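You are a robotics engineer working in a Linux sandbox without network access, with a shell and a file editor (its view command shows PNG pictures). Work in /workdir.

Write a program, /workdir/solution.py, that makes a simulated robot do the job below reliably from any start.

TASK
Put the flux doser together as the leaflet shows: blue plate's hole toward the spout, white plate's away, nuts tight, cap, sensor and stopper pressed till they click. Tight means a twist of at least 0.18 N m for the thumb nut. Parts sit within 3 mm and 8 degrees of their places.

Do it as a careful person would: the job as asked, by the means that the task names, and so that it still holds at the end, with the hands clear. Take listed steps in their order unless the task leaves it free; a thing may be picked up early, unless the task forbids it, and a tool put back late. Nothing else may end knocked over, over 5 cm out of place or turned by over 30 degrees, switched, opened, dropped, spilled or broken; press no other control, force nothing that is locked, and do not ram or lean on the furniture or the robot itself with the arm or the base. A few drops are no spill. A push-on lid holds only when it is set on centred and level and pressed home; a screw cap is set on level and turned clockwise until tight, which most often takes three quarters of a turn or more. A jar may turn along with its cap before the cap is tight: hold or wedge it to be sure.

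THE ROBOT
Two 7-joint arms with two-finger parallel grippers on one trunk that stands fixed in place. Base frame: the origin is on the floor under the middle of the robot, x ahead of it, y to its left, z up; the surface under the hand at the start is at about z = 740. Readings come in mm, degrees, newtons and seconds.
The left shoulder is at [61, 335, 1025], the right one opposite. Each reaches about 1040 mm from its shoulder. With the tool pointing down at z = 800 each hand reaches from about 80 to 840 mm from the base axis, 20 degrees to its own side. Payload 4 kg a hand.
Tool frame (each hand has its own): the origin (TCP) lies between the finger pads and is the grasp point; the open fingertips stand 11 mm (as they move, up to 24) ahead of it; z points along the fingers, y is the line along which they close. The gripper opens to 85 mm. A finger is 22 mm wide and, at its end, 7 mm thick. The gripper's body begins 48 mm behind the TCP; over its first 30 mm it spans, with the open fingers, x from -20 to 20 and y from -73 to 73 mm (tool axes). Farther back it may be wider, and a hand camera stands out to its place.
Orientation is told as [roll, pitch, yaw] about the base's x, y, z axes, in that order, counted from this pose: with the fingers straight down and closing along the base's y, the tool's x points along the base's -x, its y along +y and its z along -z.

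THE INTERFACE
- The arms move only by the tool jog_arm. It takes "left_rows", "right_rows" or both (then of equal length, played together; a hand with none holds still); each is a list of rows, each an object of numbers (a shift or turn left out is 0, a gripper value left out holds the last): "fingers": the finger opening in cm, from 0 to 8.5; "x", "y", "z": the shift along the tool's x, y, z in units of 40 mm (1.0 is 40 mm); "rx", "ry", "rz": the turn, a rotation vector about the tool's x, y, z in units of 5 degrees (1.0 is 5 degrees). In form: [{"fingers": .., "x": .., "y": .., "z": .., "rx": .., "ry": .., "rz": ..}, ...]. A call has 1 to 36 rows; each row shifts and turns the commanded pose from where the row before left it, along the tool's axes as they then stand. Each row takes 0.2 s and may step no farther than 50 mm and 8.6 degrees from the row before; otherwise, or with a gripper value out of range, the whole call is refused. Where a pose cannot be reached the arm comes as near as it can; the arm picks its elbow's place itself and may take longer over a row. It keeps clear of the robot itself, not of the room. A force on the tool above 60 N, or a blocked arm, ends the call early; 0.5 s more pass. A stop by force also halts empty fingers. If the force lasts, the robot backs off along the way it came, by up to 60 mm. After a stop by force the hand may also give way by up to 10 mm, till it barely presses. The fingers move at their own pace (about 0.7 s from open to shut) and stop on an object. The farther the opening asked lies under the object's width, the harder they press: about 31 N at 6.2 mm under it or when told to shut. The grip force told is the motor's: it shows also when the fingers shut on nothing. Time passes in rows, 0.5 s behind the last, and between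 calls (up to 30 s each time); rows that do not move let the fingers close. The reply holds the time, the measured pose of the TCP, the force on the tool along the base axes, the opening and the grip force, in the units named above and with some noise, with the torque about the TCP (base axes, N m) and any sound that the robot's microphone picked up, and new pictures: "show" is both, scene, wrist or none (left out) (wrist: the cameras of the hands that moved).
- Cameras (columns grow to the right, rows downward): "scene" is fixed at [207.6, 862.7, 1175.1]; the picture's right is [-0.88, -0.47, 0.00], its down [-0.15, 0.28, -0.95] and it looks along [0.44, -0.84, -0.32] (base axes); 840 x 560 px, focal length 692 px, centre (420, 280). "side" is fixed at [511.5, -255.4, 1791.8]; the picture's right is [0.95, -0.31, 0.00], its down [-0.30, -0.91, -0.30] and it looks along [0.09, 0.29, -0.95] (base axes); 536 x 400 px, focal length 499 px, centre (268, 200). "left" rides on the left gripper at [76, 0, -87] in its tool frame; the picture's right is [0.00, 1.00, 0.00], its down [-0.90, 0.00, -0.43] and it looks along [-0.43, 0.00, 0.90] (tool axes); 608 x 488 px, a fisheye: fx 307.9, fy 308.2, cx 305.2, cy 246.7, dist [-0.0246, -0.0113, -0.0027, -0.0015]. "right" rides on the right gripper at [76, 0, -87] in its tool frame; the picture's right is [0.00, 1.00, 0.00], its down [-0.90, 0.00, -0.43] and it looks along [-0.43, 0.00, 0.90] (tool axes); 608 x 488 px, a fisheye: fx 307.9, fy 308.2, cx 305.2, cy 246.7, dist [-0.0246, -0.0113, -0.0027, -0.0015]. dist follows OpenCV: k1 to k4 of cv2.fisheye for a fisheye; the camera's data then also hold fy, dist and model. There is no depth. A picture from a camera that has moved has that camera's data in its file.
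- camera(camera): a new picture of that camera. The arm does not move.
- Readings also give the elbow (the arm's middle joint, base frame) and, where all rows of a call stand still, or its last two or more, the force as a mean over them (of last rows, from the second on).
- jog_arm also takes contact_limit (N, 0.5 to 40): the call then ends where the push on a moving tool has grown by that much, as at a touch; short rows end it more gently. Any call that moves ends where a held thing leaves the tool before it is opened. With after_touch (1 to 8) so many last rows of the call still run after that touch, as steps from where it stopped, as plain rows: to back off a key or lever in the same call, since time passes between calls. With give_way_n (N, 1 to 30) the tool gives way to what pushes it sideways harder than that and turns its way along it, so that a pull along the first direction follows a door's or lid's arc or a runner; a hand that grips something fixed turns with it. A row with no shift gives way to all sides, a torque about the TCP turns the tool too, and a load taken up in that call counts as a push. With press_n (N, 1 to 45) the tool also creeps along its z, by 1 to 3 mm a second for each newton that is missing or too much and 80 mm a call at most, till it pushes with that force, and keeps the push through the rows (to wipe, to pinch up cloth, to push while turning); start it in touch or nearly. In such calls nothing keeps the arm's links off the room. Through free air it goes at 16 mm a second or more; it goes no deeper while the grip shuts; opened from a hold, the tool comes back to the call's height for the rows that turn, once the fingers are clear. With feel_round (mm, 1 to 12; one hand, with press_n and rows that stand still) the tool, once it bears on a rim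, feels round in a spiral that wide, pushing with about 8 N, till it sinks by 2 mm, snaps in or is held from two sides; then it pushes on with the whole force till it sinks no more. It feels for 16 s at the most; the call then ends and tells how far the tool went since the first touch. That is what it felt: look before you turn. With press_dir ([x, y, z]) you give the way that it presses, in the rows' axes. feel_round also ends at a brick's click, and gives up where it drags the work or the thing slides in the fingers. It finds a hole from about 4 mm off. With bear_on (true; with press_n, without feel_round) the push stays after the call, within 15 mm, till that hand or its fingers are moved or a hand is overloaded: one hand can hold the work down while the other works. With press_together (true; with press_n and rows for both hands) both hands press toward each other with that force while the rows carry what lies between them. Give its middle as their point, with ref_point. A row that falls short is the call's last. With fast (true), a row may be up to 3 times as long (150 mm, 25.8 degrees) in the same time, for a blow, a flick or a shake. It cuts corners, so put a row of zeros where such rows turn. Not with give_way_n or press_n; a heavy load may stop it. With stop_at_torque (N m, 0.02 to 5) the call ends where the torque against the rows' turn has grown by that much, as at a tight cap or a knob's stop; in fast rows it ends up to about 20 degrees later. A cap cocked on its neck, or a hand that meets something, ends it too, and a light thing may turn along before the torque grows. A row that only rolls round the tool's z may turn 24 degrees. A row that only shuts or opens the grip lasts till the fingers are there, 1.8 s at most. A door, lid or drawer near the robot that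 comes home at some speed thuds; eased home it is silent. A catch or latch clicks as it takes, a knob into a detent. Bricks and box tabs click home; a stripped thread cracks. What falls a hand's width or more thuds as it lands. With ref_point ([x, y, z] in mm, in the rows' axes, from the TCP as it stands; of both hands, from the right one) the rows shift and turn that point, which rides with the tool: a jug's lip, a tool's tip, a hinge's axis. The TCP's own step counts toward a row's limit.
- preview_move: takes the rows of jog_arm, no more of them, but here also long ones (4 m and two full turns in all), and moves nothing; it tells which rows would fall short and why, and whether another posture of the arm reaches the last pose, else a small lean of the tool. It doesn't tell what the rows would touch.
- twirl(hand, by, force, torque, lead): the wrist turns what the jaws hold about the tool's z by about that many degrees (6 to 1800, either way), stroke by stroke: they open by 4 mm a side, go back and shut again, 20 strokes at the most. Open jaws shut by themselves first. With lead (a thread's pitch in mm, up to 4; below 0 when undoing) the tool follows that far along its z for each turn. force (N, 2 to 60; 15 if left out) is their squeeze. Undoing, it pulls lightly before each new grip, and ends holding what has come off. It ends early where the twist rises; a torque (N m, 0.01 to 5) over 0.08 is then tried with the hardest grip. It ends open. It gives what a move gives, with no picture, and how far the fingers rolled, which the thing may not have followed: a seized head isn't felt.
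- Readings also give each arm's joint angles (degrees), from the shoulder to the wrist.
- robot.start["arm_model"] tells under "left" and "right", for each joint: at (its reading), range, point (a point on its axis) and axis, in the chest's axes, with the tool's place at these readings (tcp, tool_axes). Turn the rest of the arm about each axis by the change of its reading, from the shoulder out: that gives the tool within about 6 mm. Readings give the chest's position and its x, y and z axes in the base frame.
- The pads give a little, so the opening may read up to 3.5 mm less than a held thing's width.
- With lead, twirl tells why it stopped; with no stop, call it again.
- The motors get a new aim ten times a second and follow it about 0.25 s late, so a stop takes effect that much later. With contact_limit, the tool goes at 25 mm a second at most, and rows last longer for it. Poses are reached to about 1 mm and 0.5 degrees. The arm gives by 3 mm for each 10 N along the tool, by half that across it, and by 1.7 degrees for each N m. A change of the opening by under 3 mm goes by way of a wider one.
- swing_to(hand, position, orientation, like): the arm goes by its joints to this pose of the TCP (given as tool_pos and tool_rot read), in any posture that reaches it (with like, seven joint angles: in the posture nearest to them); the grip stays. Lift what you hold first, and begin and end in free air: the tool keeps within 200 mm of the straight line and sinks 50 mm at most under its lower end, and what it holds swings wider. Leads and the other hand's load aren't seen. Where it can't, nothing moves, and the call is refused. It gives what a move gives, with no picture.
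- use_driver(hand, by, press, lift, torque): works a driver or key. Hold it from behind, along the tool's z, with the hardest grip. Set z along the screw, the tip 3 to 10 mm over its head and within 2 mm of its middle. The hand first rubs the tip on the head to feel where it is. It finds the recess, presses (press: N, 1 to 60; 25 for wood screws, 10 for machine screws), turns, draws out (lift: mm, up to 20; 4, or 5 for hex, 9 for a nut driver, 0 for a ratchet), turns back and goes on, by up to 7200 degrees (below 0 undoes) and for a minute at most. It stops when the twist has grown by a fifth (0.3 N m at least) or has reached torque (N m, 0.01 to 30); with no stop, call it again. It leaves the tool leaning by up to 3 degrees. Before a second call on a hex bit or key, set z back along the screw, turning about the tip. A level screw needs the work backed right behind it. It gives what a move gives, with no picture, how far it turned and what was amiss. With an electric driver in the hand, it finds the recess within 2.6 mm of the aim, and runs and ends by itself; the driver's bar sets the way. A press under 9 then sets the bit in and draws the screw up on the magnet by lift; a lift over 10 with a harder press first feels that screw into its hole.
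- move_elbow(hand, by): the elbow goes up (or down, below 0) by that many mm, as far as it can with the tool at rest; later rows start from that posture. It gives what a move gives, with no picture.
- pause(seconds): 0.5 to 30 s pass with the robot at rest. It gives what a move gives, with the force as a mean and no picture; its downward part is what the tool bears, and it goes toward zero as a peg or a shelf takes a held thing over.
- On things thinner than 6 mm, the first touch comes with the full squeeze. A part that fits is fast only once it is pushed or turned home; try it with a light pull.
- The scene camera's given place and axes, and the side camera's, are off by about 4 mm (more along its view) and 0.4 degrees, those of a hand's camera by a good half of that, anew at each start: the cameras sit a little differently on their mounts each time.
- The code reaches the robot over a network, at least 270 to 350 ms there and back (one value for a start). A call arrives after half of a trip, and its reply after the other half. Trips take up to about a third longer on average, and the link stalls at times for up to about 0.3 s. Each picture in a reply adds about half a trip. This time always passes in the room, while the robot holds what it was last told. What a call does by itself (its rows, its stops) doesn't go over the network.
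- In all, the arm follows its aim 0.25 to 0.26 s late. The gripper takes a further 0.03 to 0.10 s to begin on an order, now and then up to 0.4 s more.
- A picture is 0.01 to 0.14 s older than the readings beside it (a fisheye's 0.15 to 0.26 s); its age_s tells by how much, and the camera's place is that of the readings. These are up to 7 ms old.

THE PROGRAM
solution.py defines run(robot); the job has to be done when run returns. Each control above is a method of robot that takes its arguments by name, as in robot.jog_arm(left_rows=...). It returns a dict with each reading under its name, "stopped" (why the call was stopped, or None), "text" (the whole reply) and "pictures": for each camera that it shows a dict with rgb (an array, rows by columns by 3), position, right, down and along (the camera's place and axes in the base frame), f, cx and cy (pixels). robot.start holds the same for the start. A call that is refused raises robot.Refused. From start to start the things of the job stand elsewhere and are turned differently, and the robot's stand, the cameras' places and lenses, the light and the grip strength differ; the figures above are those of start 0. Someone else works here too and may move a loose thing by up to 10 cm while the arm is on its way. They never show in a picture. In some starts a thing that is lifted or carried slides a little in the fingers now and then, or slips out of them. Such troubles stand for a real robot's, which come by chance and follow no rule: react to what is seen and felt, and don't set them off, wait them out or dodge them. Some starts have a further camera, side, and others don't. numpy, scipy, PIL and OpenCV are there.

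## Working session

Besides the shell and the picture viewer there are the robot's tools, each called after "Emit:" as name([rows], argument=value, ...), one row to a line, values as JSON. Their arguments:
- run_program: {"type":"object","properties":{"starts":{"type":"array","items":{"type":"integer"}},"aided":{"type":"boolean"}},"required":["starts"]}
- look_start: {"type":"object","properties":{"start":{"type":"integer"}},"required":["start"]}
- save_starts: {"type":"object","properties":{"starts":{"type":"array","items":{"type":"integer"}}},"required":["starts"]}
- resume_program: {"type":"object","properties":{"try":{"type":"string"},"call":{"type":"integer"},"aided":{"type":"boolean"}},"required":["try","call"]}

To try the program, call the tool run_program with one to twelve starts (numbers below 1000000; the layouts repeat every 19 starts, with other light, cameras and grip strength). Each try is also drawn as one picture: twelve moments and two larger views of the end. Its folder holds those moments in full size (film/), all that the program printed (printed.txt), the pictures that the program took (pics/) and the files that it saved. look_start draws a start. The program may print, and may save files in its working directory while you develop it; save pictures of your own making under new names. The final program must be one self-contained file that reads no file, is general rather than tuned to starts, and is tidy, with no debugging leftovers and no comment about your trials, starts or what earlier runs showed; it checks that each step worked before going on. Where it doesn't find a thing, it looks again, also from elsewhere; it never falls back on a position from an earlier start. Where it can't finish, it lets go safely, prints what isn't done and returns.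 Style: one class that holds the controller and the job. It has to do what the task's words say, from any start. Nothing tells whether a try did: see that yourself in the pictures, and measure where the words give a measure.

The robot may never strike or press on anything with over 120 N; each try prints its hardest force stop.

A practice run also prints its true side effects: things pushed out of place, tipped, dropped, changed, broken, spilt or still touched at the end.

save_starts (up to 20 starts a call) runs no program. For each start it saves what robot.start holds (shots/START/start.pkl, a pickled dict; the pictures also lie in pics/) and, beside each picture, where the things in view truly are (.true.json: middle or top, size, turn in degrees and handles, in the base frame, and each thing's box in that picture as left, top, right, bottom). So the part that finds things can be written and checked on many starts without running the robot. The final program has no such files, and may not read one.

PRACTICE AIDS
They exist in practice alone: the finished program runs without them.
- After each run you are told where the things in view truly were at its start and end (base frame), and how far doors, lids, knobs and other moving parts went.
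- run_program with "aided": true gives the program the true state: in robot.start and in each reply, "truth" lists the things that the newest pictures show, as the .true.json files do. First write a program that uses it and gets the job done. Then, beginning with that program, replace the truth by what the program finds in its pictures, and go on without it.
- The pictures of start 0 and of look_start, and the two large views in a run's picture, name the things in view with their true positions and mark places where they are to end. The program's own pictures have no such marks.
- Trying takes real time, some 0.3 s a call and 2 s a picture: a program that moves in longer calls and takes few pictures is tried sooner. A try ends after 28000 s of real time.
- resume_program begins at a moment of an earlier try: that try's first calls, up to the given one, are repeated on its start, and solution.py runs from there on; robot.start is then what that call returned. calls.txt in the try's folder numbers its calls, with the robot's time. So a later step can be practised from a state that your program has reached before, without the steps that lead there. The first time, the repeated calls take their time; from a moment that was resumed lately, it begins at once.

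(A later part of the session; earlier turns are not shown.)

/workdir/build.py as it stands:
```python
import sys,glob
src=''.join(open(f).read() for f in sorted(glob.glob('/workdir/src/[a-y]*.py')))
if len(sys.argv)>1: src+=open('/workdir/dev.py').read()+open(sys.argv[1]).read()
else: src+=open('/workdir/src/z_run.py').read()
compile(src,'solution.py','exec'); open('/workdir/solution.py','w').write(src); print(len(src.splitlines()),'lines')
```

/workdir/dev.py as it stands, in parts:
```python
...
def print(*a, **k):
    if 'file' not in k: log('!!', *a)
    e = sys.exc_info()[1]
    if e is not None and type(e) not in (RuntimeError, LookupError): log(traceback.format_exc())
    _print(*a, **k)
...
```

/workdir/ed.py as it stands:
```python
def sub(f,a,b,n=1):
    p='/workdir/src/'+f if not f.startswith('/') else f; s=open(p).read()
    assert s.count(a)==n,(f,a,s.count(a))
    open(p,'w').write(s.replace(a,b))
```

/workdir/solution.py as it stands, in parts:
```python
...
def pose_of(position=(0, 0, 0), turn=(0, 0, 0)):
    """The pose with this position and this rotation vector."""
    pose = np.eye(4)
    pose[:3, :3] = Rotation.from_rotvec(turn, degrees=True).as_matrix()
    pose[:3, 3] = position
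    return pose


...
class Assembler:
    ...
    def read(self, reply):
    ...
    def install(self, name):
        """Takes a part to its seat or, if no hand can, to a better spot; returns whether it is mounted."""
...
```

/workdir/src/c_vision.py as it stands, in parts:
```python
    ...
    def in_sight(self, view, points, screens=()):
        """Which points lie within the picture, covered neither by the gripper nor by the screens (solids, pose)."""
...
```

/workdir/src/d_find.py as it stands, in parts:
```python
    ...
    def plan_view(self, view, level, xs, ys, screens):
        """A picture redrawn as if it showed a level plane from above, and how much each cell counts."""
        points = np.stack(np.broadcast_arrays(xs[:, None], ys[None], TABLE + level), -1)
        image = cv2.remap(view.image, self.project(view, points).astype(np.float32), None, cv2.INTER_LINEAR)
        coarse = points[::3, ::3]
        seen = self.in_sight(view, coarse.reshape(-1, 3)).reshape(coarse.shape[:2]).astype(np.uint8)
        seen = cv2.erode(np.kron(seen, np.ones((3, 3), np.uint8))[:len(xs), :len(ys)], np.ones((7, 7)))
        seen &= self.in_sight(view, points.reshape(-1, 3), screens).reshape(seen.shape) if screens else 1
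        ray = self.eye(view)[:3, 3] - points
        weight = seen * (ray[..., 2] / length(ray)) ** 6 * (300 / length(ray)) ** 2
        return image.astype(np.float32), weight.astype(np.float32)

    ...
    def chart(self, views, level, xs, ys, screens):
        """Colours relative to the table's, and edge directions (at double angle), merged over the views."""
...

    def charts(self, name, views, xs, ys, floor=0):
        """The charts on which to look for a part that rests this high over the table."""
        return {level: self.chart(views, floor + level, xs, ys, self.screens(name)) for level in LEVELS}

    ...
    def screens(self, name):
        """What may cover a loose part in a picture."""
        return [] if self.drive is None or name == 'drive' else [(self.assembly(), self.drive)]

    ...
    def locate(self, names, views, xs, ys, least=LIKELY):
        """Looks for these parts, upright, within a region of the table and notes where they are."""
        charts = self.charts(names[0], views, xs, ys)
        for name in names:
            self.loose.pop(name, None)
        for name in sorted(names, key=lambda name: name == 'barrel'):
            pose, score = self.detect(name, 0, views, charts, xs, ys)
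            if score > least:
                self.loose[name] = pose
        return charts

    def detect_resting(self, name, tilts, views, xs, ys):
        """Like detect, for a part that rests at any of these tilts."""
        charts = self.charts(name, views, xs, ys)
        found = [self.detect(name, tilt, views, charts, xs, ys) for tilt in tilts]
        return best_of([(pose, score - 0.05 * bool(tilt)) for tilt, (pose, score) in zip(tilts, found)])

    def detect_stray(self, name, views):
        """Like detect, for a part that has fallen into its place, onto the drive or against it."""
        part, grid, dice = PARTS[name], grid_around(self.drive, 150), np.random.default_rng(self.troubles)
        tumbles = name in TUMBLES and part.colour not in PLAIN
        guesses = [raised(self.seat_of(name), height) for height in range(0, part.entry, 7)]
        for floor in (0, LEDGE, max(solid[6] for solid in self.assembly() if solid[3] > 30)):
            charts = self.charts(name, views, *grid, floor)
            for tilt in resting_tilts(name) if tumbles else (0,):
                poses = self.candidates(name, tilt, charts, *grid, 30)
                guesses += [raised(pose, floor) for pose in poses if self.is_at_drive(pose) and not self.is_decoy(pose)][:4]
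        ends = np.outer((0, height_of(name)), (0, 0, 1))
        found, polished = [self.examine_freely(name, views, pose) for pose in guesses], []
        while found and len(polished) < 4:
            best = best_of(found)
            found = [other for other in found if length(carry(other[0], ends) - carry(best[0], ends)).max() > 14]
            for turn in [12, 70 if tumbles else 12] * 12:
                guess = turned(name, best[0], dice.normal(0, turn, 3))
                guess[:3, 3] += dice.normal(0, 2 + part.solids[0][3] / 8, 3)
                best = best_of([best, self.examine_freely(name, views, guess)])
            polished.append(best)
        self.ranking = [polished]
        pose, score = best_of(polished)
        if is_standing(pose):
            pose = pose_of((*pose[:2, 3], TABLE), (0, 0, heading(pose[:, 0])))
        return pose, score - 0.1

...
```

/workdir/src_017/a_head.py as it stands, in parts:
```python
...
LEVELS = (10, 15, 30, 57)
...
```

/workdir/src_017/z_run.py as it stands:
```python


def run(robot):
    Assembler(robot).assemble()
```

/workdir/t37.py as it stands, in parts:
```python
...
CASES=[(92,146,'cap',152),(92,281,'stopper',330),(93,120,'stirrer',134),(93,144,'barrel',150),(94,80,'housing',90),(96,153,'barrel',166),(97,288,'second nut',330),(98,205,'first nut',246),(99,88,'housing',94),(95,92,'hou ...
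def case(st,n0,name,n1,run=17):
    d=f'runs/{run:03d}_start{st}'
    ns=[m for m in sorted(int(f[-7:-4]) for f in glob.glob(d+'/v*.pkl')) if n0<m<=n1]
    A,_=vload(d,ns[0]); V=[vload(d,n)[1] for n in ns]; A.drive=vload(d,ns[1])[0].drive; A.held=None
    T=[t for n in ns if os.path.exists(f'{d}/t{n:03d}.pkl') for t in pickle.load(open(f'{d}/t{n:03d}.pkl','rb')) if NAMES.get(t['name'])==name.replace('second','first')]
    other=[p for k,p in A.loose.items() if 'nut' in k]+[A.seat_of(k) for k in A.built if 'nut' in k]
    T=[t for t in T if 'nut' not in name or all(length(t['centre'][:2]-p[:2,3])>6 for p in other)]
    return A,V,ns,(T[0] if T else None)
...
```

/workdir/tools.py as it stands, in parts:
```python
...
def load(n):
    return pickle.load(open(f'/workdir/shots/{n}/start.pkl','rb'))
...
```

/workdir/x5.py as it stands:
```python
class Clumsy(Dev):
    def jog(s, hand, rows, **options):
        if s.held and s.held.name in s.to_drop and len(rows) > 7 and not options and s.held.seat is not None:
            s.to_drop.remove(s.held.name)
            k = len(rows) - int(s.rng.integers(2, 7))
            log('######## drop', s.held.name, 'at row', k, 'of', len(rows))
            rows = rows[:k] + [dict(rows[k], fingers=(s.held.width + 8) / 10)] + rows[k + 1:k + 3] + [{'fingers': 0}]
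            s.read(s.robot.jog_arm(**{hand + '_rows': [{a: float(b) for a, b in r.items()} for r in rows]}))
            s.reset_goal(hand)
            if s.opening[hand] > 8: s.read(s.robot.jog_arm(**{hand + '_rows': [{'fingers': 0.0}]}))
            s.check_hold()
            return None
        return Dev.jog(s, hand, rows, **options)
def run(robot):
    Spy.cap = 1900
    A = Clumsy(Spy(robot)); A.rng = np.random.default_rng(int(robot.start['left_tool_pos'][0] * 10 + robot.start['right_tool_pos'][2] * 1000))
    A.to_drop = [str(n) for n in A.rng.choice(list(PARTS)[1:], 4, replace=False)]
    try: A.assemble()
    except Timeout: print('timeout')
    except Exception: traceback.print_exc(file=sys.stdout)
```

```bash
cd /workdir && cat o1.txt o2.txt | cut -c1-220; ps aux | grep t2.py | head
```

```text
leaf 90 83 19 driv 0.49 e1.1, stir 0.53 e0.6, cap 0.49 e1.2 | blue:RELAY l10 w54 lean8 [440 210], barr:RELAY r17 w52 lean16 [ 725 -225] 117 3
leaf 150 150 20 driv 0.52 e0.7 | hous:RELAY l16 w38 lean8 [485 180] 102 3
leaf 61 52 21  |  101 3
leaf 118 117 22 driv 0.49 e0.9, barr 0.44 e0.3 | whit:RELAY l25 w46 lean16 [725 300] 103 3
leaf 120 129 23 driv 0.45 e0.5, barr 0.44 e0.4, sens 0.45 e1.1 |  100 2
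leaf 77 75 24  |  129 2
leaf 73 80 25  | blue:l31, cap:RELAY l18 w16 lean16 [590 105], firs:RELAY r9 w26 lean8 [ 635 -240] 102 5
leaf 77 78 26 driv 0.55 e1.8 |  98 2
leaf 133 138 29 driv 0.49 e0.4, barr 0.54 e0.9 | stir:RELAY l9 w25 lean8 [620  60] 115 4
leaf 125 117 30 driv 0.51 e1.0 | stop:r27 100 2
leaf 73 84 31 driv 0.53 e1.3 | whee:RELAY l16 w40 lean16 [590 255], whit:RELAY l16 w54 lean8 [725 165], firs:RELAY r16 w26 lean16 [ 545 -150], sens:r25 106 4
leaf 106 102 32 driv 0.52 e1.4, whit 0.54 e1.7, cap 0.47 e1.8, barr 0.54 e0.4, stop 0.47 e2.8, sens 0.53 e1.5 | cap:RELAY l24 w16 lean24 [590 105], sens:RELAY r16 w18 lean16 [ 680 -180] 109 5
leaf 53 53 33 barr 0.48 e1.0, sens 0.51 e0.7 | hous:RELAY l15 w54 lean8 [530 255], whit:RELAY l32 w46 lean24 [545 300], hold:RELAY r3 w54 lean0 [ 575 -120], stop:RELAY r3 w16 lean0 [ 590 -105] 83 6
leaf 74 78 34  |  130 3
leaf 71 71 35  | stir:RELAY l36 w25 lean32 [725 300], firs:RELAY r0 w26 lean0 [ 515 -180] 97 4
leaf 96 88 36 driv 0.47 e0.4 |  97 3
agent     7790  0.0  0.0   4320  2692 ?        S    06:46   0:00 grep t2.py
```

```bash
cd /workdir && pkill -f t2.py; export OMP_NUM_THREADS=1 OPENBLAS_NUM_THREADS=1 && python3 - <<'E'
from ed import sub
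f='d_find.py'
sub(f,'''    def charts(self, name, views, xs, ys, floor=0):
        """The charts on which to look for a part that rests this high over the table."""
        return {level: self.chart(views, floor + level, xs, ys, self.screens(name)) for level in LEVELS}''','''    def charts(self, views, xs, ys, floor=0, screens=()):
        """The charts on which to look for a part that rests this high over the table."""
        return {level: self.chart(views, floor + level, xs, ys, screens) for level in LEVELS}''')
sub(f,'self.charts(names[0], views, xs, ys)','self.charts(views, xs, ys)')
sub(f,'self.charts(name, views, xs, ys)','self.charts(views, xs, ys)')
sub(f,'self.charts(name, views, *grid, floor)','self.charts(views, *grid, floor, self.screens(name))')
sub(f,'''        seen &= self.in_sight(view, points.reshape(-1, 3), screens).reshape(seen.shape) if screens else 1
''','''        if screens:
            seen &= self.in_sight(view, points.reshape(-1, 3), screens).reshape(seen.shape)
''')
E
(python3 t2.py 27 28 > o1.txt 2>&1 & python3 t2.py 37 32 > o2.txt 2>&1; wait); cat o1.txt o2.txt | cut -c1-220; python3 build.py x5.py; python3 -m pyflakes src/*.py 2>/dev/null | head -1
```

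```text
leaf 71 69 27 driv 0.45 e0.7 | whit:l36, cap:RELAY l17 w16 lean16 [725 300], seco:RELAY l10 w26 lean8 [725 195] 32 5
leaf 147 142 28 barr 0.54 e2.3, sens 0.52 e1.2 | whee:l30, whit:RELAY l3 w54 lean0 [590  75], stir:RELAY l0 w25 lean0 [590 105], firs:RELAY r18 w26 lean16 [ 635 -240] 38 5
leaf 102 103 37  | cap:RELAY l32 w16 lean32 [710 300] 29 4
leaf 106 102 32 driv 0.52 e1.4, whit 0.54 e1.7, cap 0.47 e1.8, barr 0.54 e0.4, stop 0.47 e2.8, sens 0.53 e1.5 | cap:RELAY l24 w16 lean24 [590 105], sens:RELAY r16 w18 lean16 [ 680 -180] 42 5
1605 lines
```

```bash
cd /workdir && export OMP_NUM_THREADS=1 OPENBLAS_NUM_THREADS=1 && cat > lint.py <<'E'
import ast,builtins,sys,re
src=open('solution.py').read(); tree=ast.parse(src)
defined=set(dir(builtins)); attrs=set()
for n in ast.walk(tree):
    if isinstance(n,(ast.FunctionDef,ast.ClassDef)): defined.add(n.name); attrs.add(n.name)
    if isinstance(n,ast.alias): defined.add((n.asname or n.name).split('.')[0])
    if isinstance(n,ast.Attribute) and isinstance(n.ctx,ast.Store): attrs.add(n.attr)
glob={t.id for n in tree.body if isinstance(n,ast.Assign) for x in n.targets for t in ast.walk(x) if isinstance(t,ast.Name)}
def check(f):
    loc={a.arg for n in ast.walk(f) if isinstance(n,ast.arguments) for a in n.args+n.kwonlyargs+[x for x in (n.vararg,n.kwarg) if x]}
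    st={n.id for n in ast.walk(f) if isinstance(n,ast.Name) and isinstance(n.ctx,ast.Store)}|{n.name for n in ast.walk(f) if isinstance(n,ast.ExceptHandler) and n.name}
    ld={n.id for n in ast.walk(f) if isinstance(n,ast.Name) and isinstance(n.ctx,ast.Load)}
    for x in ld-loc-st-defined-glob: print('undefined',f.name,x)
    for x in st-ld-{'_'}: print('unused',f.name,x)
    for x in (st|loc)&({n.name for n in tree.body if isinstance(n,ast.FunctionDef)}|glob): print('shadow',f.name,x)
for n in tree.body:
    if isinstance(n,ast.FunctionDef): check(n)
    if isinstance(n,ast.ClassDef) and n.name=='Assembler':
        for f in n.body:
            if isinstance(f,ast.FunctionDef):
                check(f)
                if len(re.findall(r'\b'+f.name+r'\b',src))<2: print('never used',f.name)
        for a in ast.walk(n):
            if isinstance(a,ast.Attribute) and isinstance(a.value,ast.Name) and a.value.id=='self' and a.attr not in attrs: print('attr',a.attr)
for g in glob|{n.name for n in tree.body if isinstance(n,ast.FunctionDef)}:
    if len(re.findall(r'\b'+g+r'\b',src))<2: print('never used',g)
print('long lines',sum(len(l)>120 for l in src.split('\n')))
E
python3 build.py && python3 lint.py; cat > t42.py <<'E'
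from t37 import *
c=CASES[12]; A,V,ns,t=case(*c); name=c[2]
st=pickle.load(open(sorted(glob.glob(f'runs/017_start{c[0]}/state_*.pkl'),key=lambda f:int(f.split('_')[-1][:-4]))[0],'rb')); A.clutter,A.leaflet=st['clutter'],st['leaflet']
A.look_from=lambda *a: V[1]; A.looks_at_drive=lambda h: V[:4]; A.look=lambda h: V[1]
for k in ('use','travel','let_go','jog','go_to_level'): setattr(A,k,lambda *a,k=k,**kw: print(k,kw))
A.follow=lambda *a,**kw: print('follow',kw) or 'touch'
A.loose.pop(name,None); A.trail=[pose_of((375,158,740)),A.drive]; A.handled=True; A.troubles=1
print(A.install(name),A.trail)
E
python3 t42.py; python3 build.py x5.py
```

```text
1492 lines
shadow box length
never used __init__
shadow outline across
long lines 13
use {}
travel {}
follow {'contact_limit': 3}
follow {'press_n': 6}
let_go {}
False [array([[  0.95,  -0.31,   0.  , 427.11],
       [  0.31,   0.95,   0.  , 166.64],
       [  0.  ,   0.  ,   1.  , 740.  ],
       [  0.  ,   0.  ,   0.  ,   1.  ]])]
1605 lines
```

Emit:
run_program(starts=[101,102,103,104,105,106,107,108,109,110,111,112], aided=true)

```text
start 101: the program ran to its end; ended at 1363 s after 377 calls; force stops 0; side effects: none; picture: runs/018_start101/film.png
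truly, at the start (base frame, mm): doser drive middle [603.0, -67.0, 829.0], turned -90.0 degrees; outlet plate middle [618.0, 140.0, 745.0], turned 89.0 degrees; pocket wheel middle [387.0, 32.0, 746.0], turned -72.0 degrees; wheel housing middle [711.0, 101.0, 746.0], turned -66.0 degrees; inlet plate middle [467.0, 278.0, 748.0], turned 82.0 degrees; stirrer middle [751.0, 283.0, 748.0], turned 159.0 degrees; barrel middle [479.0, -108.0, 767.0], turned 63.0 degrees; bottle holder middle [765.0, -386.0, 747.0], turned 124.0 degrees; shaft cap middle [853.0, 256.0, 747.0], turned 36.0 degrees; thumb nut middle [755.0, -73.0, 748.0], turned -46.0 degrees; thumb nut middle [562.0, -199.0, 748.0], turned -66.0 degrees; level sensor middle [699.0, -134.0, 769.0], turned 119.0 degrees; dust stopper middle [723.0, -248.0, 755.0], turned -63.0 degrees; parts block middle [783.0, -215.0, 749.0], turned -90.0 degrees; mask middle [583.0, 370.0, 748.0], turned -90.0 degrees
truly, at the end (base frame, mm): doser drive middle [606.0, -64.0, 829.0], turned -86.0 degrees; outlet plate middle [606.0, -64.0, 807.0], turned -86.0 degrees; pocket wheel middle [606.0, -64.0, 818.0], turned -86.0 degrees; wheel housing middle [607.0, -64.0, 818.0], turned -86.0 degrees; inlet plate middle [606.0, -64.0, 832.0], turned -87.0 degrees; stirrer middle [606.0, -64.0, 842.0], turned 94.0 degrees; barrel middle [606.0, -65.0, 862.0], turned 97.0 degrees; bottle holder middle [622.0, -63.0, 896.0], turned -87.0 degrees; shaft cap middle [606.0, -64.0, 858.0], turned -133.0 degrees; thumb nut middle [609.0, -109.0, 911.0], turned -34.0 degrees; thumb nut middle [603.0, -19.0, 911.0], turned -87.0 degrees; level sensor middle [648.0, -61.0, 920.0], turned -177.0 degrees; dust stopper middle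 [606.0, -64.0, 908.0], turned 1.0 degrees; mask middle [573.0, 455.0, 748.0], turned -90.0 degrees; mask middle [583.0, 370.0, 748.0], turned -90.0 degrees; mask middle [663.0, 450.0, 748.0], turned -90.0 degrees
Trouble: the white plate slipped out of the fingers.
Trouble: the stirrer slipped out of the fingers.
Trouble: the cap slipped out of the fingers.
Trouble: the second nut slipped out of the fingers.
Trouble: something is in the way at the sensor.
The flux doser is assembled.

start 102: the program ran to its end; ended at 1809 s after 493 calls; force stops 0; side effects: none; picture: runs/018_start102/film.png
truly, at the start (base frame, mm): doser drive middle [548.0, 30.0, 829.0], turned 22.0 degrees; outlet plate middle [490.0, 359.0, 745.0], turned -153.0 degrees; pocket wheel middle [446.0, 214.0, 746.0], turned 155.0 degrees; wheel housing middle [682.0, 246.0, 746.0], turned -98.0 degrees; inlet plate middle [764.0, 243.0, 748.0], turned -84.0 degrees; stirrer middle [778.0, 376.0, 748.0], turned 10.0 degrees; barrel middle [605.0, -296.0, 767.0], turned -135.0 degrees; bottle holder middle [515.0, -191.0, 747.0], turned -7.0 degrees; shaft cap middle [596.0, 228.0, 747.0], turned 36.0 degrees; thumb nut middle [638.0, -142.0, 748.0], turned -64.0 degrees; thumb nut middle [481.0, -334.0, 748.0], turned -169.0 degrees; level sensor middle [695.0, -4.0, 769.0], turned 112.0 degrees; dust stopper middle [738.0, -289.0, 755.0], turned -152.0 degrees; mask middle [583.0, 470.0, 748.0], turned -90.0 degrees; mask middle [673.0, 465.0, 748.0], turned -90.0 degrees
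truly, at the end (base frame, mm): doser drive middle [548.0, 30.0, 829.0], turned 22.0 degrees; outlet plate middle [549.0, 31.0, 807.0], turned 22.0 degrees; pocket wheel middle [548.0, 30.0, 818.0], turned 118.0 degrees; wheel housing middle [548.0, 30.0, 818.0], turned 22.0 degrees; inlet plate middle [548.0, 30.0, 832.0], turned 22.0 degrees; stirrer middle [548.0, 30.0, 842.0], turned 22.0 degrees; barrel middle [547.0, 30.0, 862.0], turned -98.0 degrees; bottle holder middle [542.0, 45.0, 896.0], turned 22.0 degrees; shaft cap middle [548.0, 30.0, 858.0], turned -10.0 degrees; thumb nut middle [506.0, 13.0, 911.0], turned -123.0 degrees; thumb nut middle [590.0, 47.0, 911.0], turned -130.0 degrees; level sensor middle [560.0, 60.0, 919.0], turned 19.0 degrees; dust stopper middle [548.0, 30.0, 908.0], turned -115.0 degrees; mask middle [583.0, 470.0, 748.0], turned -90.0 degrees; mask middle [573.0, 555.0, 748.0], turned -90.0 degrees; mask middle [673.0, 465.0, 748.0], turned -90.0 degrees
Trouble: the housing slipped out of the fingers.
Trouble: the cap slipped out of the fingers.
Trouble: the first nut slipped out of the fingers.
Trouble: the sensor slipped out of the fingers.
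Trouble: the sensor is nowhere to be seen.
Trouble: the sensor is nowhere to be seen.
Trouble: the sensor cannot be gripped where it lies.
Trouble: the sensor is nowhere to be seen.
Not done: mounting the sensor.

start 103: the program ran to its end; ended at 1222 s after 357 calls; force stops 0; side effects: none; picture: runs/018_start103/film.png
truly, at the start (base frame, mm): doser drive middle [536.0, 64.0, 829.0], turned 125.0 degrees; outlet plate middle [555.0, 221.0, 745.0], turned -2.0 degrees; pocket wheel middle [567.0, 351.0, 746.0], turned 24.0 degrees; wheel housing middle [663.0, 239.0, 746.0], turned -85.0 degrees; inlet plate middle [766.0, 140.0, 748.0], turned -90.0 degrees; stirrer middle [386.0, 305.0, 748.0], turned -176.0 degrees; barrel middle [487.0, -143.0, 767.0], turned -81.0 degrees; bottle holder middle [641.0, -108.0, 747.0], turned 175.0 degrees; shaft cap middle [851.0, 312.0, 747.0], turned -82.0 degrees; thumb nut middle [744.0, 29.0, 748.0], turned 142.0 degrees; thumb nut middle [603.0, -311.0, 748.0], turned -156.0 degrees; level sensor middle [693.0, 112.0, 769.0], turned 163.0 degrees; dust stopper middle [681.0, -23.0, 755.0], turned -179.0 degrees; mask middle [583.0, 470.0, 748.0], turned -90.0 degrees; mask middle [673.0, 465.0, 748.0], turned -90.0 degrees
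truly, at the end (base frame, mm): doser drive middle [536.0, 64.0, 829.0], turned 125.0 degrees; outlet plate middle [536.0, 64.0, 807.0], turned 125.0 degrees; pocket wheel middle [536.0, 64.0, 818.0], turned 125.0 degrees; wheel housing middle [537.0, 64.0, 818.0], turned -55.0 degrees; inlet plate middle [537.0, 64.0, 832.0], turned 124.0 degrees; stirrer middle [536.0, 64.0, 842.0], turned -146.0 degrees; barrel middle [536.0, 64.0, 862.0], turned -61.0 degrees; bottle holder middle [719.0, -27.0, 761.0], turned -22.0 degrees; shaft cap middle [536.0, 64.0, 858.0], turned -106.0 degrees; thumb nut middle [744.0, 29.0, 748.0], turned 142.0 degrees; thumb nut middle [603.0, -311.0, 748.0], turned -156.0 degrees; level sensor middle [693.0, 112.0, 769.0], turned 163.0 degrees; dust stopper middle [728.0, -2.0, 754.0], turned -3.0 degrees; mask middle [583.0, 470.0, 748.0], turned -90.0 degrees; mask middle [673.0, 465.0, 748.0], turned -90.0 degrees
Trouble: the blue plate slipped out of the fingers.
Trouble: the blue plate lies differently than it seemed.
Trouble: the wheel slipped out of the fingers.
Trouble: the white plate slipped out of the fingers.
Trouble: the holder slipped out of the fingers.
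Trouble: the holder is nowhere to be seen.
Trouble: the holder is nowhere to be seen.
Trouble: the holder is nowhere to be seen.
Not done: mounting the holder, mounting the first nut, mounting the second nut, tightening the nuts, mounting the stopper, mounting the sensor.

start 104: the program ran to its end; ended at 1428 s after 383 calls; force stops 0; side effects: none; picture: runs/018_start104/film.png
truly, at the start (base frame, mm): doser drive middle [645.0, -96.0, 829.0], turned -148.0 degrees; outlet plate middle [447.0, 71.0, 745.0], turned -123.0 degrees; pocket wheel middle [777.0, 304.0, 746.0], turned -71.0 degrees; wheel housing middle [623.0, 133.0, 746.0], turned -82.0 degrees; inlet plate middle [715.0, 71.0, 748.0], turned -89.0 degrees; stirrer middle [717.0, 216.0, 748.0], turned 176.0 degrees; barrel middle [403.0, -419.0, 767.0], turned 8.0 degrees; bottle holder middle [385.0, -177.0, 747.0], turned 172.0 degrees; shaft cap middle [652.0, 241.0, 747.0], turned -159.0 degrees; thumb nut middle [827.0, -333.0, 748.0], turned 170.0 degrees; thumb nut middle [653.0, -310.0, 748.0], turned -5.0 degrees; level sensor middle [570.0, -339.0, 769.0], turned -35.0 degrees; dust stopper middle [549.0, -266.0, 755.0], turned 130.0 degrees
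truly, at the end (base frame, mm): doser drive middle [645.0, -95.0, 829.0], turned -148.0 degrees; outlet plate middle [645.0, -95.0, 807.0], turned -148.0 degrees; pocket wheel middle [646.0, -95.0, 818.0], turned -148.0 degrees; wheel housing middle [646.0, -96.0, 818.0], turned 32.0 degrees; inlet plate middle [645.0, -96.0, 832.0], turned -148.0 degrees; stirrer middle [646.0, -95.0, 842.0], turned 32.0 degrees; barrel middle [646.0, -95.0, 862.0], turned 41.0 degrees; bottle holder middle [654.0, -108.0, 896.0], turned -148.0 degrees; shaft cap middle [645.0, -95.0, 858.0], turned -127.0 degrees; thumb nut middle [607.0, -120.0, 911.0], turned 167.0 degrees; thumb nut middle [683.0, -71.0, 911.0], turned -72.0 degrees; level sensor middle [668.0, -130.0, 920.0], turned -47.0 degrees; dust stopper middle [646.0, -95.0, 908.0], turned 154.0 degrees; mask middle [523.0, 405.0, 748.0], turned -90.0 degrees; mask middle [533.0, 320.0, 748.0], turned -90.0 degrees; mask middle [613.0, 400.0, 748.0], turned -90.0 degrees
Trouble: the blue plate slipped out of the fingers.
Trouble: the wheel slipped out of the fingers.
Trouble: the stirrer slipped out of the fingers.
Trouble: the stopper slipped out of the fingers.
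The flux doser is assembled.

start 105: the program ran to its end; ended at 968 s after 280 calls; force stops 0; side effects: none; picture: runs/018_start105/film.png
truly, at the start (base frame, mm): doser drive middle [577.0, -102.0, 829.0], turned -87.0 degrees; outlet plate middle [452.0, 70.0, 745.0], turned 173.0 degrees; pocket wheel middle [468.0, 162.0, 746.0], turned 138.0 degrees; wheel housing middle [749.0, 241.0, 746.0], turned -16.0 degrees; inlet plate middle [632.0, 124.0, 748.0], turned 47.0 degrees; stirrer middle [721.0, -10.0, 748.0], turned 22.0 degrees; barrel middle [400.0, -319.0, 767.0], turned 2.0 degrees; bottle holder middle [585.0, -341.0, 747.0], turned -29.0 degrees; shaft cap middle [665.0, -204.0, 747.0], turned -174.0 degrees; thumb nut middle [452.0, -214.0, 748.0], turned 160.0 degrees; thumb nut middle [775.0, -356.0, 748.0], turned 117.0 degrees; level sensor middle [597.0, -226.0, 769.0], turned -39.0 degrees; dust stopper middle [690.0, -138.0, 755.0], turned -135.0 degrees
truly, at the end (base frame, mm): doser drive middle [577.0, -102.0, 829.0], turned -87.0 degrees; outlet plate middle [577.0, -103.0, 807.0], turned -87.0 degrees; pocket wheel middle [577.0, -102.0, 818.0], turned -176.0 degrees; wheel housing middle [577.0, -101.0, 818.0], turned 93.0 degrees; inlet plate middle [577.0, -101.0, 832.0], turned -87.0 degrees; stirrer middle [643.0, 4.0, 754.0], turned -179.0 degrees; barrel middle [400.0, -319.0, 767.0], turned 2.0 degrees; bottle holder middle [585.0, -341.0, 747.0], turned -29.0 degrees; shaft cap middle [665.0, -204.0, 747.0], turned -174.0 degrees; thumb nut middle [452.0, -214.0, 748.0], turned 160.0 degrees; thumb nut middle [775.0, -356.0, 748.0], turned 117.0 degrees; level sensor middle [597.0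, -226.0, 769.0], turned -39.0 degrees; dust stopper middle [690.0, -138.0, 755.0], turned -135.0 degrees; mask middle [523.0, 405.0, 748.0], turned -90.0 degrees; mask middle [533.0, 320.0, 748.0], turned -90.0 degrees; mask middle [613.0, 400.0, 748.0], turned -90.0 degrees
Trouble: something is in the way at the blue plate.
Trouble: the wheel slipped out of the fingers.
Trouble: the white plate slipped out of the fingers.
Trouble: the stirrer slipped out of the fingers.
Trouble: the stirrer is nowhere to be seen.
Trouble: the stirrer is nowhere to be seen.
Trouble: the stirrer is nowhere to be seen.
Not done: mounting the stirrer, mounting the cap, mounting the barrel, mounting the holder, mounting the first nut, mounting the second nut, tightening the nuts, mounting the stopper, mounting the sensor.

start 106: the program ran to its end; ended at 1202 s after 336 calls; force stops 0; side effects: none; picture: runs/018_start106/film.png
truly, at the start (base frame, mm): doser drive middle [476.0, -199.0, 829.0], turned -170.0 degrees; outlet plate middle [465.0, 75.0, 745.0], turned 168.0 degrees; pocket wheel middle [607.0, 60.0, 746.0], turned 97.0 degrees; wheel housing middle [666.0, 178.0, 746.0], turned -50.0 degrees; inlet plate middle [654.0, -15.0, 748.0], turned -1.0 degrees; stirrer middle [514.0, 270.0, 748.0], turned -53.0 degrees; barrel middle [503.0, -423.0, 767.0], turned -151.0 degrees; bottle holder middle [435.0, -54.0, 747.0], turned -160.0 degrees; shaft cap middle [769.0, 260.0, 747.0], turned -120.0 degrees; thumb nut middle [610.0, -292.0, 748.0], turned -119.0 degrees; thumb nut middle [608.0, -196.0, 748.0], turned -63.0 degrees; level sensor middle [611.0, -101.0, 769.0], turned -26.0 degrees; dust stopper middle [810.0, -307.0, 755.0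], turned -7.0 degrees; flux doser leaflet middle [877.0, -50.0, 873.0], turned -90.0 degrees
truly, at the end (base frame, mm): doser drive middle [476.0, -198.0, 829.0], turned -170.0 degrees; outlet plate middle [475.0, -198.0, 807.0], turned -170.0 degrees; pocket wheel middle [476.0, -198.0, 818.0], turned 100.0 degrees; wheel housing middle [475.0, -199.0, 818.0], turned -170.0 degrees; inlet plate middle [475.0, -198.0, 832.0], turned -169.0 degrees; stirrer middle [475.0, -199.0, 842.0], turned -81.0 degrees; barrel middle [475.0, -198.0, 862.0], turned -96.0 degrees; bottle holder middle [478.0, -214.0, 896.0], turned -170.0 degrees; shaft cap middle [476.0, -198.0, 858.0], turned -138.0 degrees; thumb nut middle [431.0, -206.0, 911.0], turned -101.0 degrees; thumb nut middle [520.0, -190.0, 911.0], turned -139.0 degrees; level sensor middle [482.0, -240.0, 920.0], turned -1.0 degrees; dust stopper middle [475.0, -198.0, 908.0], turned 4.0 degrees; mask middle [523.0, 455.0, 748.0], turned -90.0 degrees; mask middle [533.0, 370.0, 748.0], turned -90.0 degrees; mask middle [613.0, 450.0, 748.0], turned -90.0 degrees
Trouble: the wheel slipped out of the fingers.
Trouble: the housing slipped out of the fingers.
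Trouble: the white plate slipped out of the fingers.
Trouble: the barrel slipped out of the fingers.
The flux doser is assembled.

start 107: the program ran to its end; ended at 926 s after 276 calls; force stops 0; side effects: xc mask3 was pushed out of place; picture: runs/018_start107/film.png
truly, at the start (base frame, mm): doser drive middle [542.0, 69.0, 829.0], turned -177.0 degrees; outlet plate middle [530.0, 215.0, 745.0], turned 56.0 degrees; pocket wheel middle [840.0, 283.0, 746.0], turned -128.0 degrees; wheel housing middle [686.0, 167.0, 746.0], turned 76.0 degrees; inlet plate middle [773.0, 131.0, 748.0], turned -88.0 degrees; stirrer middle [703.0, -87.0, 748.0], turned -118.0 degrees; barrel middle [489.0, -123.0, 767.0], turned -81.0 degrees; bottle holder middle [530.0, -341.0, 747.0], turned 115.0 degrees; shaft cap middle [748.0, 292.0, 747.0], turned -13.0 degrees; thumb nut middle [634.0, -168.0, 748.0], turned -121.0 degrees; thumb nut middle [836.0, -364.0, 748.0], turned 50.0 degrees; level sensor middle [570.0, -20.0, 769.0], turned 152.0 degrees; dust stopper middle [654.0, -262.0, 755.0], turned 89.0 degrees; mask middle [583.0, 370.0, 748.0], turned -90.0 degrees
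truly, at the end (base frame, mm): doser drive middle [542.0, 69.0, 829.0], turned -177.0 degrees; outlet plate middle [542.0, 70.0, 807.0], turned -177.0 degrees; pocket wheel middle [542.0, 69.0, 818.0], turned 93.0 degrees; wheel housing middle [542.0, 69.0, 818.0], turned -177.0 degrees; inlet plate middle [542.0, 69.0, 832.0], turned -177.0 degrees; stirrer middle [614.0, -194.0, 754.0], turned 95.0 degrees; barrel middle [489.0, -123.0, 767.0], turned -81.0 degrees; bottle holder middle [530.0, -341.0, 747.0], turned 115.0 degrees; shaft cap middle [748.0, 292.0, 747.0], turned -13.0 degrees; thumb nut middle [634.0, -168.0, 748.0], turned -121.0 degrees; thumb nut middle [836.0, -364.0, 748.0], turned 50.0 degrees; level sensor middle [565.0, -4.0, 755.0], turned 165.0 degrees; dust stopper middle [654.0, -262.0, 755.0], turned 89.0 degrees; mask middle [573.0, 455.0, 748.0], turned -90.0 degrees; mask middle [583.0, 370.0, 748.0], turned -90.0 degrees; mask middle [663.0, 450.0, 748.0], turned -90.0 degrees
Trouble: the blue plate slipped out of the fingers.
Trouble: the wheel slipped out of the fingers.
Trouble: the stirrer slipped out of the fingers.
Trouble: the stirrer is nowhere to be seen.
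Trouble: the stirrer is nowhere to be seen.
Trouble: the stirrer is nowhere to be seen.
Not done: mounting the stirrer, mounting the cap, mounting the barrel, mounting the holder, mounting the first nut, mounting the second nut, tightening the nuts, mounting the stopper, mounting the sensor.

start 108: the program ran to its end; ended at 1881 s after 453 calls; force stops 0; side effects: none; picture: runs/018_start108/film.png
truly, at the start (base frame, mm): doser drive middle [635.0, -42.0, 829.0], turned -87.0 degrees; outlet plate middle [429.0, 203.0, 745.0], turned 77.0 degrees; pocket wheel middle [522.0, 19.0, 746.0], turned -79.0 degrees; wheel housing middle [632.0, 149.0, 746.0], turned -144.0 degrees; inlet plate middle [765.0, 147.0, 748.0], turned -90.0 degrees; stirrer middle [624.0, 254.0, 748.0], turned 29.0 degrees; barrel middle [750.0, -389.0, 767.0], turned -41.0 degrees; bottle holder middle [620.0, -261.0, 747.0], turned 85.0 degrees; shaft cap middle [890.0, 294.0, 747.0], turned 131.0 degrees; thumb nut middle [448.0, -366.0, 748.0], turned 19.0 degrees; thumb nut middle [604.0, -390.0, 748.0], turned -5.0 degrees; level sensor middle [782.0, -48.0, 769.0], turned -94.0 degrees; dust stopper middle [713.0, -255.0, 755.0], turned 34.0 degrees; mask middle [583.0, 370.0, 748.0], turned -90.0 degrees
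truly, at the end (base frame, mm): doser drive middle [635.0, -42.0, 829.0], turned -87.0 degrees; outlet plate middle [635.0, -41.0, 807.0], turned -87.0 degrees; pocket wheel middle [635.0, -41.0, 818.0], turned -87.0 degrees; wheel housing middle [635.0, -42.0, 818.0], turned -87.0 degrees; inlet plate middle [765.0, 41.0, 748.0], turned -27.0 degrees; stirrer middle [624.0, 254.0, 748.0], turned 29.0 degrees; barrel middle [750.0, -389.0, 767.0], turned -41.0 degrees; bottle holder middle [620.0, -261.0, 747.0], turned 85.0 degrees; shaft cap middle [890.0, 294.0, 747.0], turned 131.0 degrees; thumb nut middle [448.0, -366.0, 748.0], turned 19.0 degrees; thumb nut middle [604.0, -390.0, 748.0], turned -5.0 degrees; level sensor middle [783.0, -51.0, 769.0], turned -91.0 degrees; dust stopper middle [713.0, -255.0, 755.0], turned 34.0 degrees; mask middle [573.0, 455.0, 748.0], turned -90.0 degrees; mask middle [583.0, 370.0, 748.0], turned -90.0 degrees; mask middle [663.0, 450.0, 748.0], turned -90.0 degrees
Trouble: the housing slipped out of the fingers.
Trouble: the white plate slipped out of the fingers.
Trouble: the fingers missed the white plate.
Trouble: the fingers missed the white plate.
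Trouble: the fingers missed the white plate.
Trouble: the fingers missed the white plate.
Trouble: the fingers missed the white plate.
Trouble: the fingers missed the white plate.
Trouble: the fingers missed the white plate.
Trouble: the fingers missed the white plate.
Trouble: the fingers missed the white plate.
Trouble: the fingers missed the white plate.
Trouble: the fingers missed the white plate.
Trouble: the fingers missed the white plate.
Trouble: the fingers missed the white plate.
Trouble: the white plate cannot be gripped where it lies.
Not done: mounting the white plate, mounting the stirrer, mounting the cap, mounting the barrel, mounting the holder, mounting the first nut, mounting the second nut, tightening the nuts, mounting the stopper, mounting the sensor.

start 109: the program ran to its end; ended at 561 s after 178 calls; force stops 0; side effects: none; picture: runs/018_start109/film.png
truly, at the start (base frame, mm): doser drive middle [665.0, 87.0, 829.0], turned -82.0 degrees; outlet plate middle [631.0, 349.0, 745.0], turned 106.0 degrees; pocket wheel middle [415.0, 123.0, 746.0], turned 11.0 degrees; wheel housing middle [806.0, 120.0, 746.0], turned -46.0 degrees; inlet plate middle [875.0, 407.0, 748.0], turned -85.0 degrees; stirrer middle [751.0, 337.0, 748.0], turned -123.0 degrees; barrel middle [582.0, -68.0, 767.0], turned 131.0 degrees; bottle holder middle [719.0, -148.0, 747.0], turned -13.0 degrees; shaft cap middle [716.0, 463.0, 747.0], turned 105.0 degrees; thumb nut middle [425.0, -67.0, 748.0], turned -146.0 degrees; thumb nut middle [536.0, 102.0, 748.0], turned -175.0 degrees; level sensor middle [655.0, 234.0, 769.0], turned -90.0 degrees; dust stopper middle [768.0, -286.0, 755.0], turned -21.0 degrees
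truly, at the end (base frame, mm): doser drive middle [665.0, 87.0, 829.0], turned -82.0 degrees; outlet plate middle [655.0, 74.0, 854.0], turned -82.0 degrees; pocket wheel middle [415.0, 123.0, 746.0], turned 11.0 degrees; wheel housing middle [806.0, 120.0, 746.0], turned -46.0 degrees; inlet plate middle [875.0, 407.0, 748.0], turned -85.0 degrees; stirrer middle [751.0, 337.0, 748.0], turned -123.0 degrees; barrel middle [582.0, -68.0, 767.0], turned 131.0 degrees; bottle holder middle [719.0, -148.0, 747.0], turned -13.0 degrees; shaft cap middle [716.0, 463.0, 747.0], turned 105.0 degrees; thumb nut middle [425.0, -67.0, 748.0], turned -146.0 degrees; thumb nut middle [536.0, 102.0, 748.0], turned -175.0 degrees; level sensor middle [655.0, 234.0, 769.0], turned -90.0 degrees; dust stopper middle [768.0, -286.0, 755.0], turned -21.0 degrees; mask middle [633.0, 520.0, 748.0], turned -90.0 degrees
Trouble: the blue plate slipped out of the fingers.
Trouble: the blue plate is nowhere to be seen.
Trouble: the blue plate is nowhere to be seen.
Trouble: the blue plate is nowhere to be seen.
Not done: mounting the blue plate, mounting the wheel, mounting the housing, mounting the white plate, mounting the stirrer, mounting the cap, mounting the barrel, mounting the holder, mounting the first nut, mounting the second nut, tightening the nuts, mounting the stopper, mounting the sensor.

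start 110: the program ran to its end; ended at 1902 s after 532 calls; force stops 0; side effects: none; picture: runs/018_start110/film.png
truly, at the start (base frame, mm): doser drive middle [564.0, 94.0, 829.0], turned 92.0 degrees; outlet plate middle [551.0, 252.0, 745.0], turned 87.0 degrees; pocket wheel middle [490.0, 422.0, 746.0], turned -150.0 degrees; wheel housing middle [380.0, 170.0, 746.0], turned 21.0 degrees; inlet plate middle [383.0, 405.0, 748.0], turned 80.0 degrees; stirrer middle [479.0, 257.0, 748.0], turned -128.0 degrees; barrel middle [681.0, 115.0, 767.0], turned 140.0 degrees; bottle holder middle [571.0, -179.0, 747.0], turned 178.0 degrees; shaft cap middle [760.0, 345.0, 747.0], turned -102.0 degrees; thumb nut middle [451.0, -115.0, 748.0], turned -35.0 degrees; thumb nut middle [357.0, 50.0, 748.0], turned -86.0 degrees; level sensor middle [648.0, 257.0, 769.0], turned 50.0 degrees; dust stopper middle [428.0, -12.0, 755.0], turned 151.0 degrees
truly, at the end (base frame, mm): doser drive middle [564.0, 94.0, 829.0], turned 92.0 degrees; outlet plate middle [564.0, 93.0, 807.0], turned 93.0 degrees; pocket wheel middle [564.0, 94.0, 818.0], turned -178.0 degrees; wheel housing middle [564.0, 94.0, 818.0], turned 93.0 degrees; inlet plate middle [564.0, 94.0, 832.0], turned 93.0 degrees; stirrer middle [564.0, 94.0, 842.0], turned -178.0 degrees; barrel middle [564.0, 94.0, 862.0], turned 97.0 degrees; bottle holder middle [548.0, 94.0, 896.0], turned -88.0 degrees; shaft cap middle [564.0, 94.0, 858.0], turned 178.0 degrees; thumb nut middle [566.0, 49.0, 911.0], turned -115.0 degrees; thumb nut middle [562.0, 139.0, 911.0], turned -80.0 degrees; level sensor middle [648.0, 257.0, 769.0], turned 50.0 degrees; dust stopper middle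 [440.0, 59.0, 755.0], turned 76.0 degrees; parts block middle [733.0, -65.0, 749.0], turned -90.0 degrees; flux doser leaflet middle [874.0, 72.0, 873.0], turned -92.0 degrees
Trouble: the housing slipped out of the fingers.
Trouble: the cap slipped out of the fingers.
Trouble: the holder slipped out of the fingers.
Trouble: the stopper did not click.
Trouble: the stopper did not click.
Trouble: the stopper did not click.
Trouble: the stopper did not click.
Trouble: the stopper did not click.
Trouble: the stopper did not click.
timeout

start 111: the program ran to its end; ended at 1424 s after 399 calls; force stops 0; side effects: none; picture: runs/018_start111/film.png
truly, at the start (base frame, mm): doser drive middle [537.0, 137.0, 829.0], turned 88.0 degrees; outlet plate middle [432.0, -37.0, 745.0], turned 141.0 degrees; pocket wheel middle [480.0, 302.0, 746.0], turned 159.0 degrees; wheel housing middle [658.0, 83.0, 746.0], turned -93.0 degrees; inlet plate middle [754.0, 102.0, 748.0], turned 116.0 degrees; stirrer middle [913.0, 334.0, 748.0], turned -171.0 degrees; barrel middle [699.0, -197.0, 767.0], turned 53.0 degrees; bottle holder middle [599.0, -117.0, 747.0], turned 92.0 degrees; shaft cap middle [795.0, 234.0, 747.0], turned -69.0 degrees; thumb nut middle [746.0, -279.0, 748.0], turned -85.0 degrees; thumb nut middle [666.0, -325.0, 748.0], turned -119.0 degrees; level sensor middle [430.0, -180.0, 769.0], turned -145.0 degrees; dust stopper middle [523.0, -47.0, 755.0], turned -2.0 degrees
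truly, at the end (base frame, mm): doser drive middle [537.0, 137.0, 829.0], turned 88.0 degrees; outlet plate middle [537.0, 137.0, 807.0], turned -91.0 degrees; pocket wheel middle [537.0, 137.0, 818.0], turned 88.0 degrees; wheel housing middle [537.0, 137.0, 818.0], turned -91.0 degrees; inlet plate middle [537.0, 137.0, 832.0], turned 88.0 degrees; stirrer middle [537.0, 137.0, 842.0], turned 178.0 degrees; barrel middle [537.0, 137.0, 862.0], turned 96.0 degrees; bottle holder middle [521.0, 138.0, 896.0], turned 88.0 degrees; shaft cap middle [537.0, 137.0, 858.0], turned -149.0 degrees; thumb nut middle [535.0, 92.0, 911.0], turned -83.0 degrees; thumb nut middle [538.0, 182.0, 911.0], turned -77.0 degrees; level sensor middle [495.0, 139.0, 920.0], turned -131.0 degrees; dust stopper middle [537.0, 137.0, 908.0], turned -18.0 degrees; mask middle [583.0, 470.0, 748.0], turned -90.0 degrees; mask middle [573.0, 555.0, 748.0], turned -90.0 degrees; mask middle [673.0, 465.0, 748.0], turned -90.0 degrees
Trouble: the blue plate slipped out of the fingers.
Trouble: the blue plate lies differently than it seemed.
Trouble: the cap slipped out of the fingers.
Trouble: the first nut slipped out of the fingers.
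Trouble: the second nut slipped out of the fingers.
The flux doser is assembled.

start 112: the program ran to its end; ended at 1150 s after 354 calls; force stops 0; side effects: none; picture: runs/018_start112/film.png
truly, at the start (base frame, mm): doser drive middle [563.0, -27.0, 829.0], turned -110.0 degrees; outlet plate middle [620.0, 150.0, 745.0], turned -50.0 degrees; pocket wheel middle [428.0, 19.0, 746.0], turned -53.0 degrees; wheel housing middle [335.0, 159.0, 746.0], turned 104.0 degrees; inlet plate middle [767.0, 288.0, 748.0], turned 47.0 degrees; stirrer middle [705.0, -31.0, 748.0], turned -34.0 degrees; barrel middle [344.0, -228.0, 767.0], turned 31.0 degrees; bottle holder middle [693.0, -326.0, 747.0], turned 140.0 degrees; shaft cap middle [626.0, 301.0, 747.0], turned 126.0 degrees; thumb nut middle [405.0, -74.0, 748.0], turned 143.0 degrees; thumb nut middle [452.0, -210.0, 748.0], turned -116.0 degrees; level sensor middle [551.0, -165.0, 769.0], turned 35.0 degrees; dust stopper middle [515.0, -388.0, 755.0], turned -43.0 degrees
truly, at the end (base frame, mm): doser drive middle [563.0, -27.0, 829.0], turned -110.0 degrees; outlet plate middle [563.0, -27.0, 807.0], turned -110.0 degrees; pocket wheel middle [563.0, -27.0, 818.0], turned -111.0 degrees; wheel housing middle [563.0, -27.0, 818.0], turned 71.0 degrees; inlet plate middle [563.0, -27.0, 832.0], turned -109.0 degrees; stirrer middle [563.0, -27.0, 842.0], turned -20.0 degrees; barrel middle [407.0, 22.0, 766.0], turned -127.0 degrees; bottle holder middle [693.0, -326.0, 747.0], turned 140.0 degrees; shaft cap middle [563.0, -27.0, 858.0], turned 46.0 degrees; thumb nut middle [405.0, -74.0, 748.0], turned 143.0 degrees; thumb nut middle [452.0, -210.0, 748.0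], turned -116.0 degrees; level sensor middle [551.0, -165.0, 769.0], turned 35.0 degrees; dust stopper middle [515.0, -388.0, 755.0], turned -43.0 degrees; mask middle [533.0, 420.0, 748.0], turned -90.0 degrees; mask middle [523.0, 505.0, 748.0], turned -90.0 degrees; mask middle [623.0, 415.0, 748.0], turned -90.0 degrees
Trouble: the wheel slipped out of the fingers.
Trouble: the barrel is not where it was.
Trouble: the barrel slipped out of the fingers.
Trouble: the barrel is nowhere to be seen.
Trouble: the barrel cannot be gripped where it lies.
Trouble: the barrel is nowhere to be seen.
Trouble: the barrel is nowhere to be seen.
Not done: mounting the barrel, mounting the holder, mounting the first nut, mounting the second nut, tightening the nuts, mounting the stopper, mounting the sensor.
```

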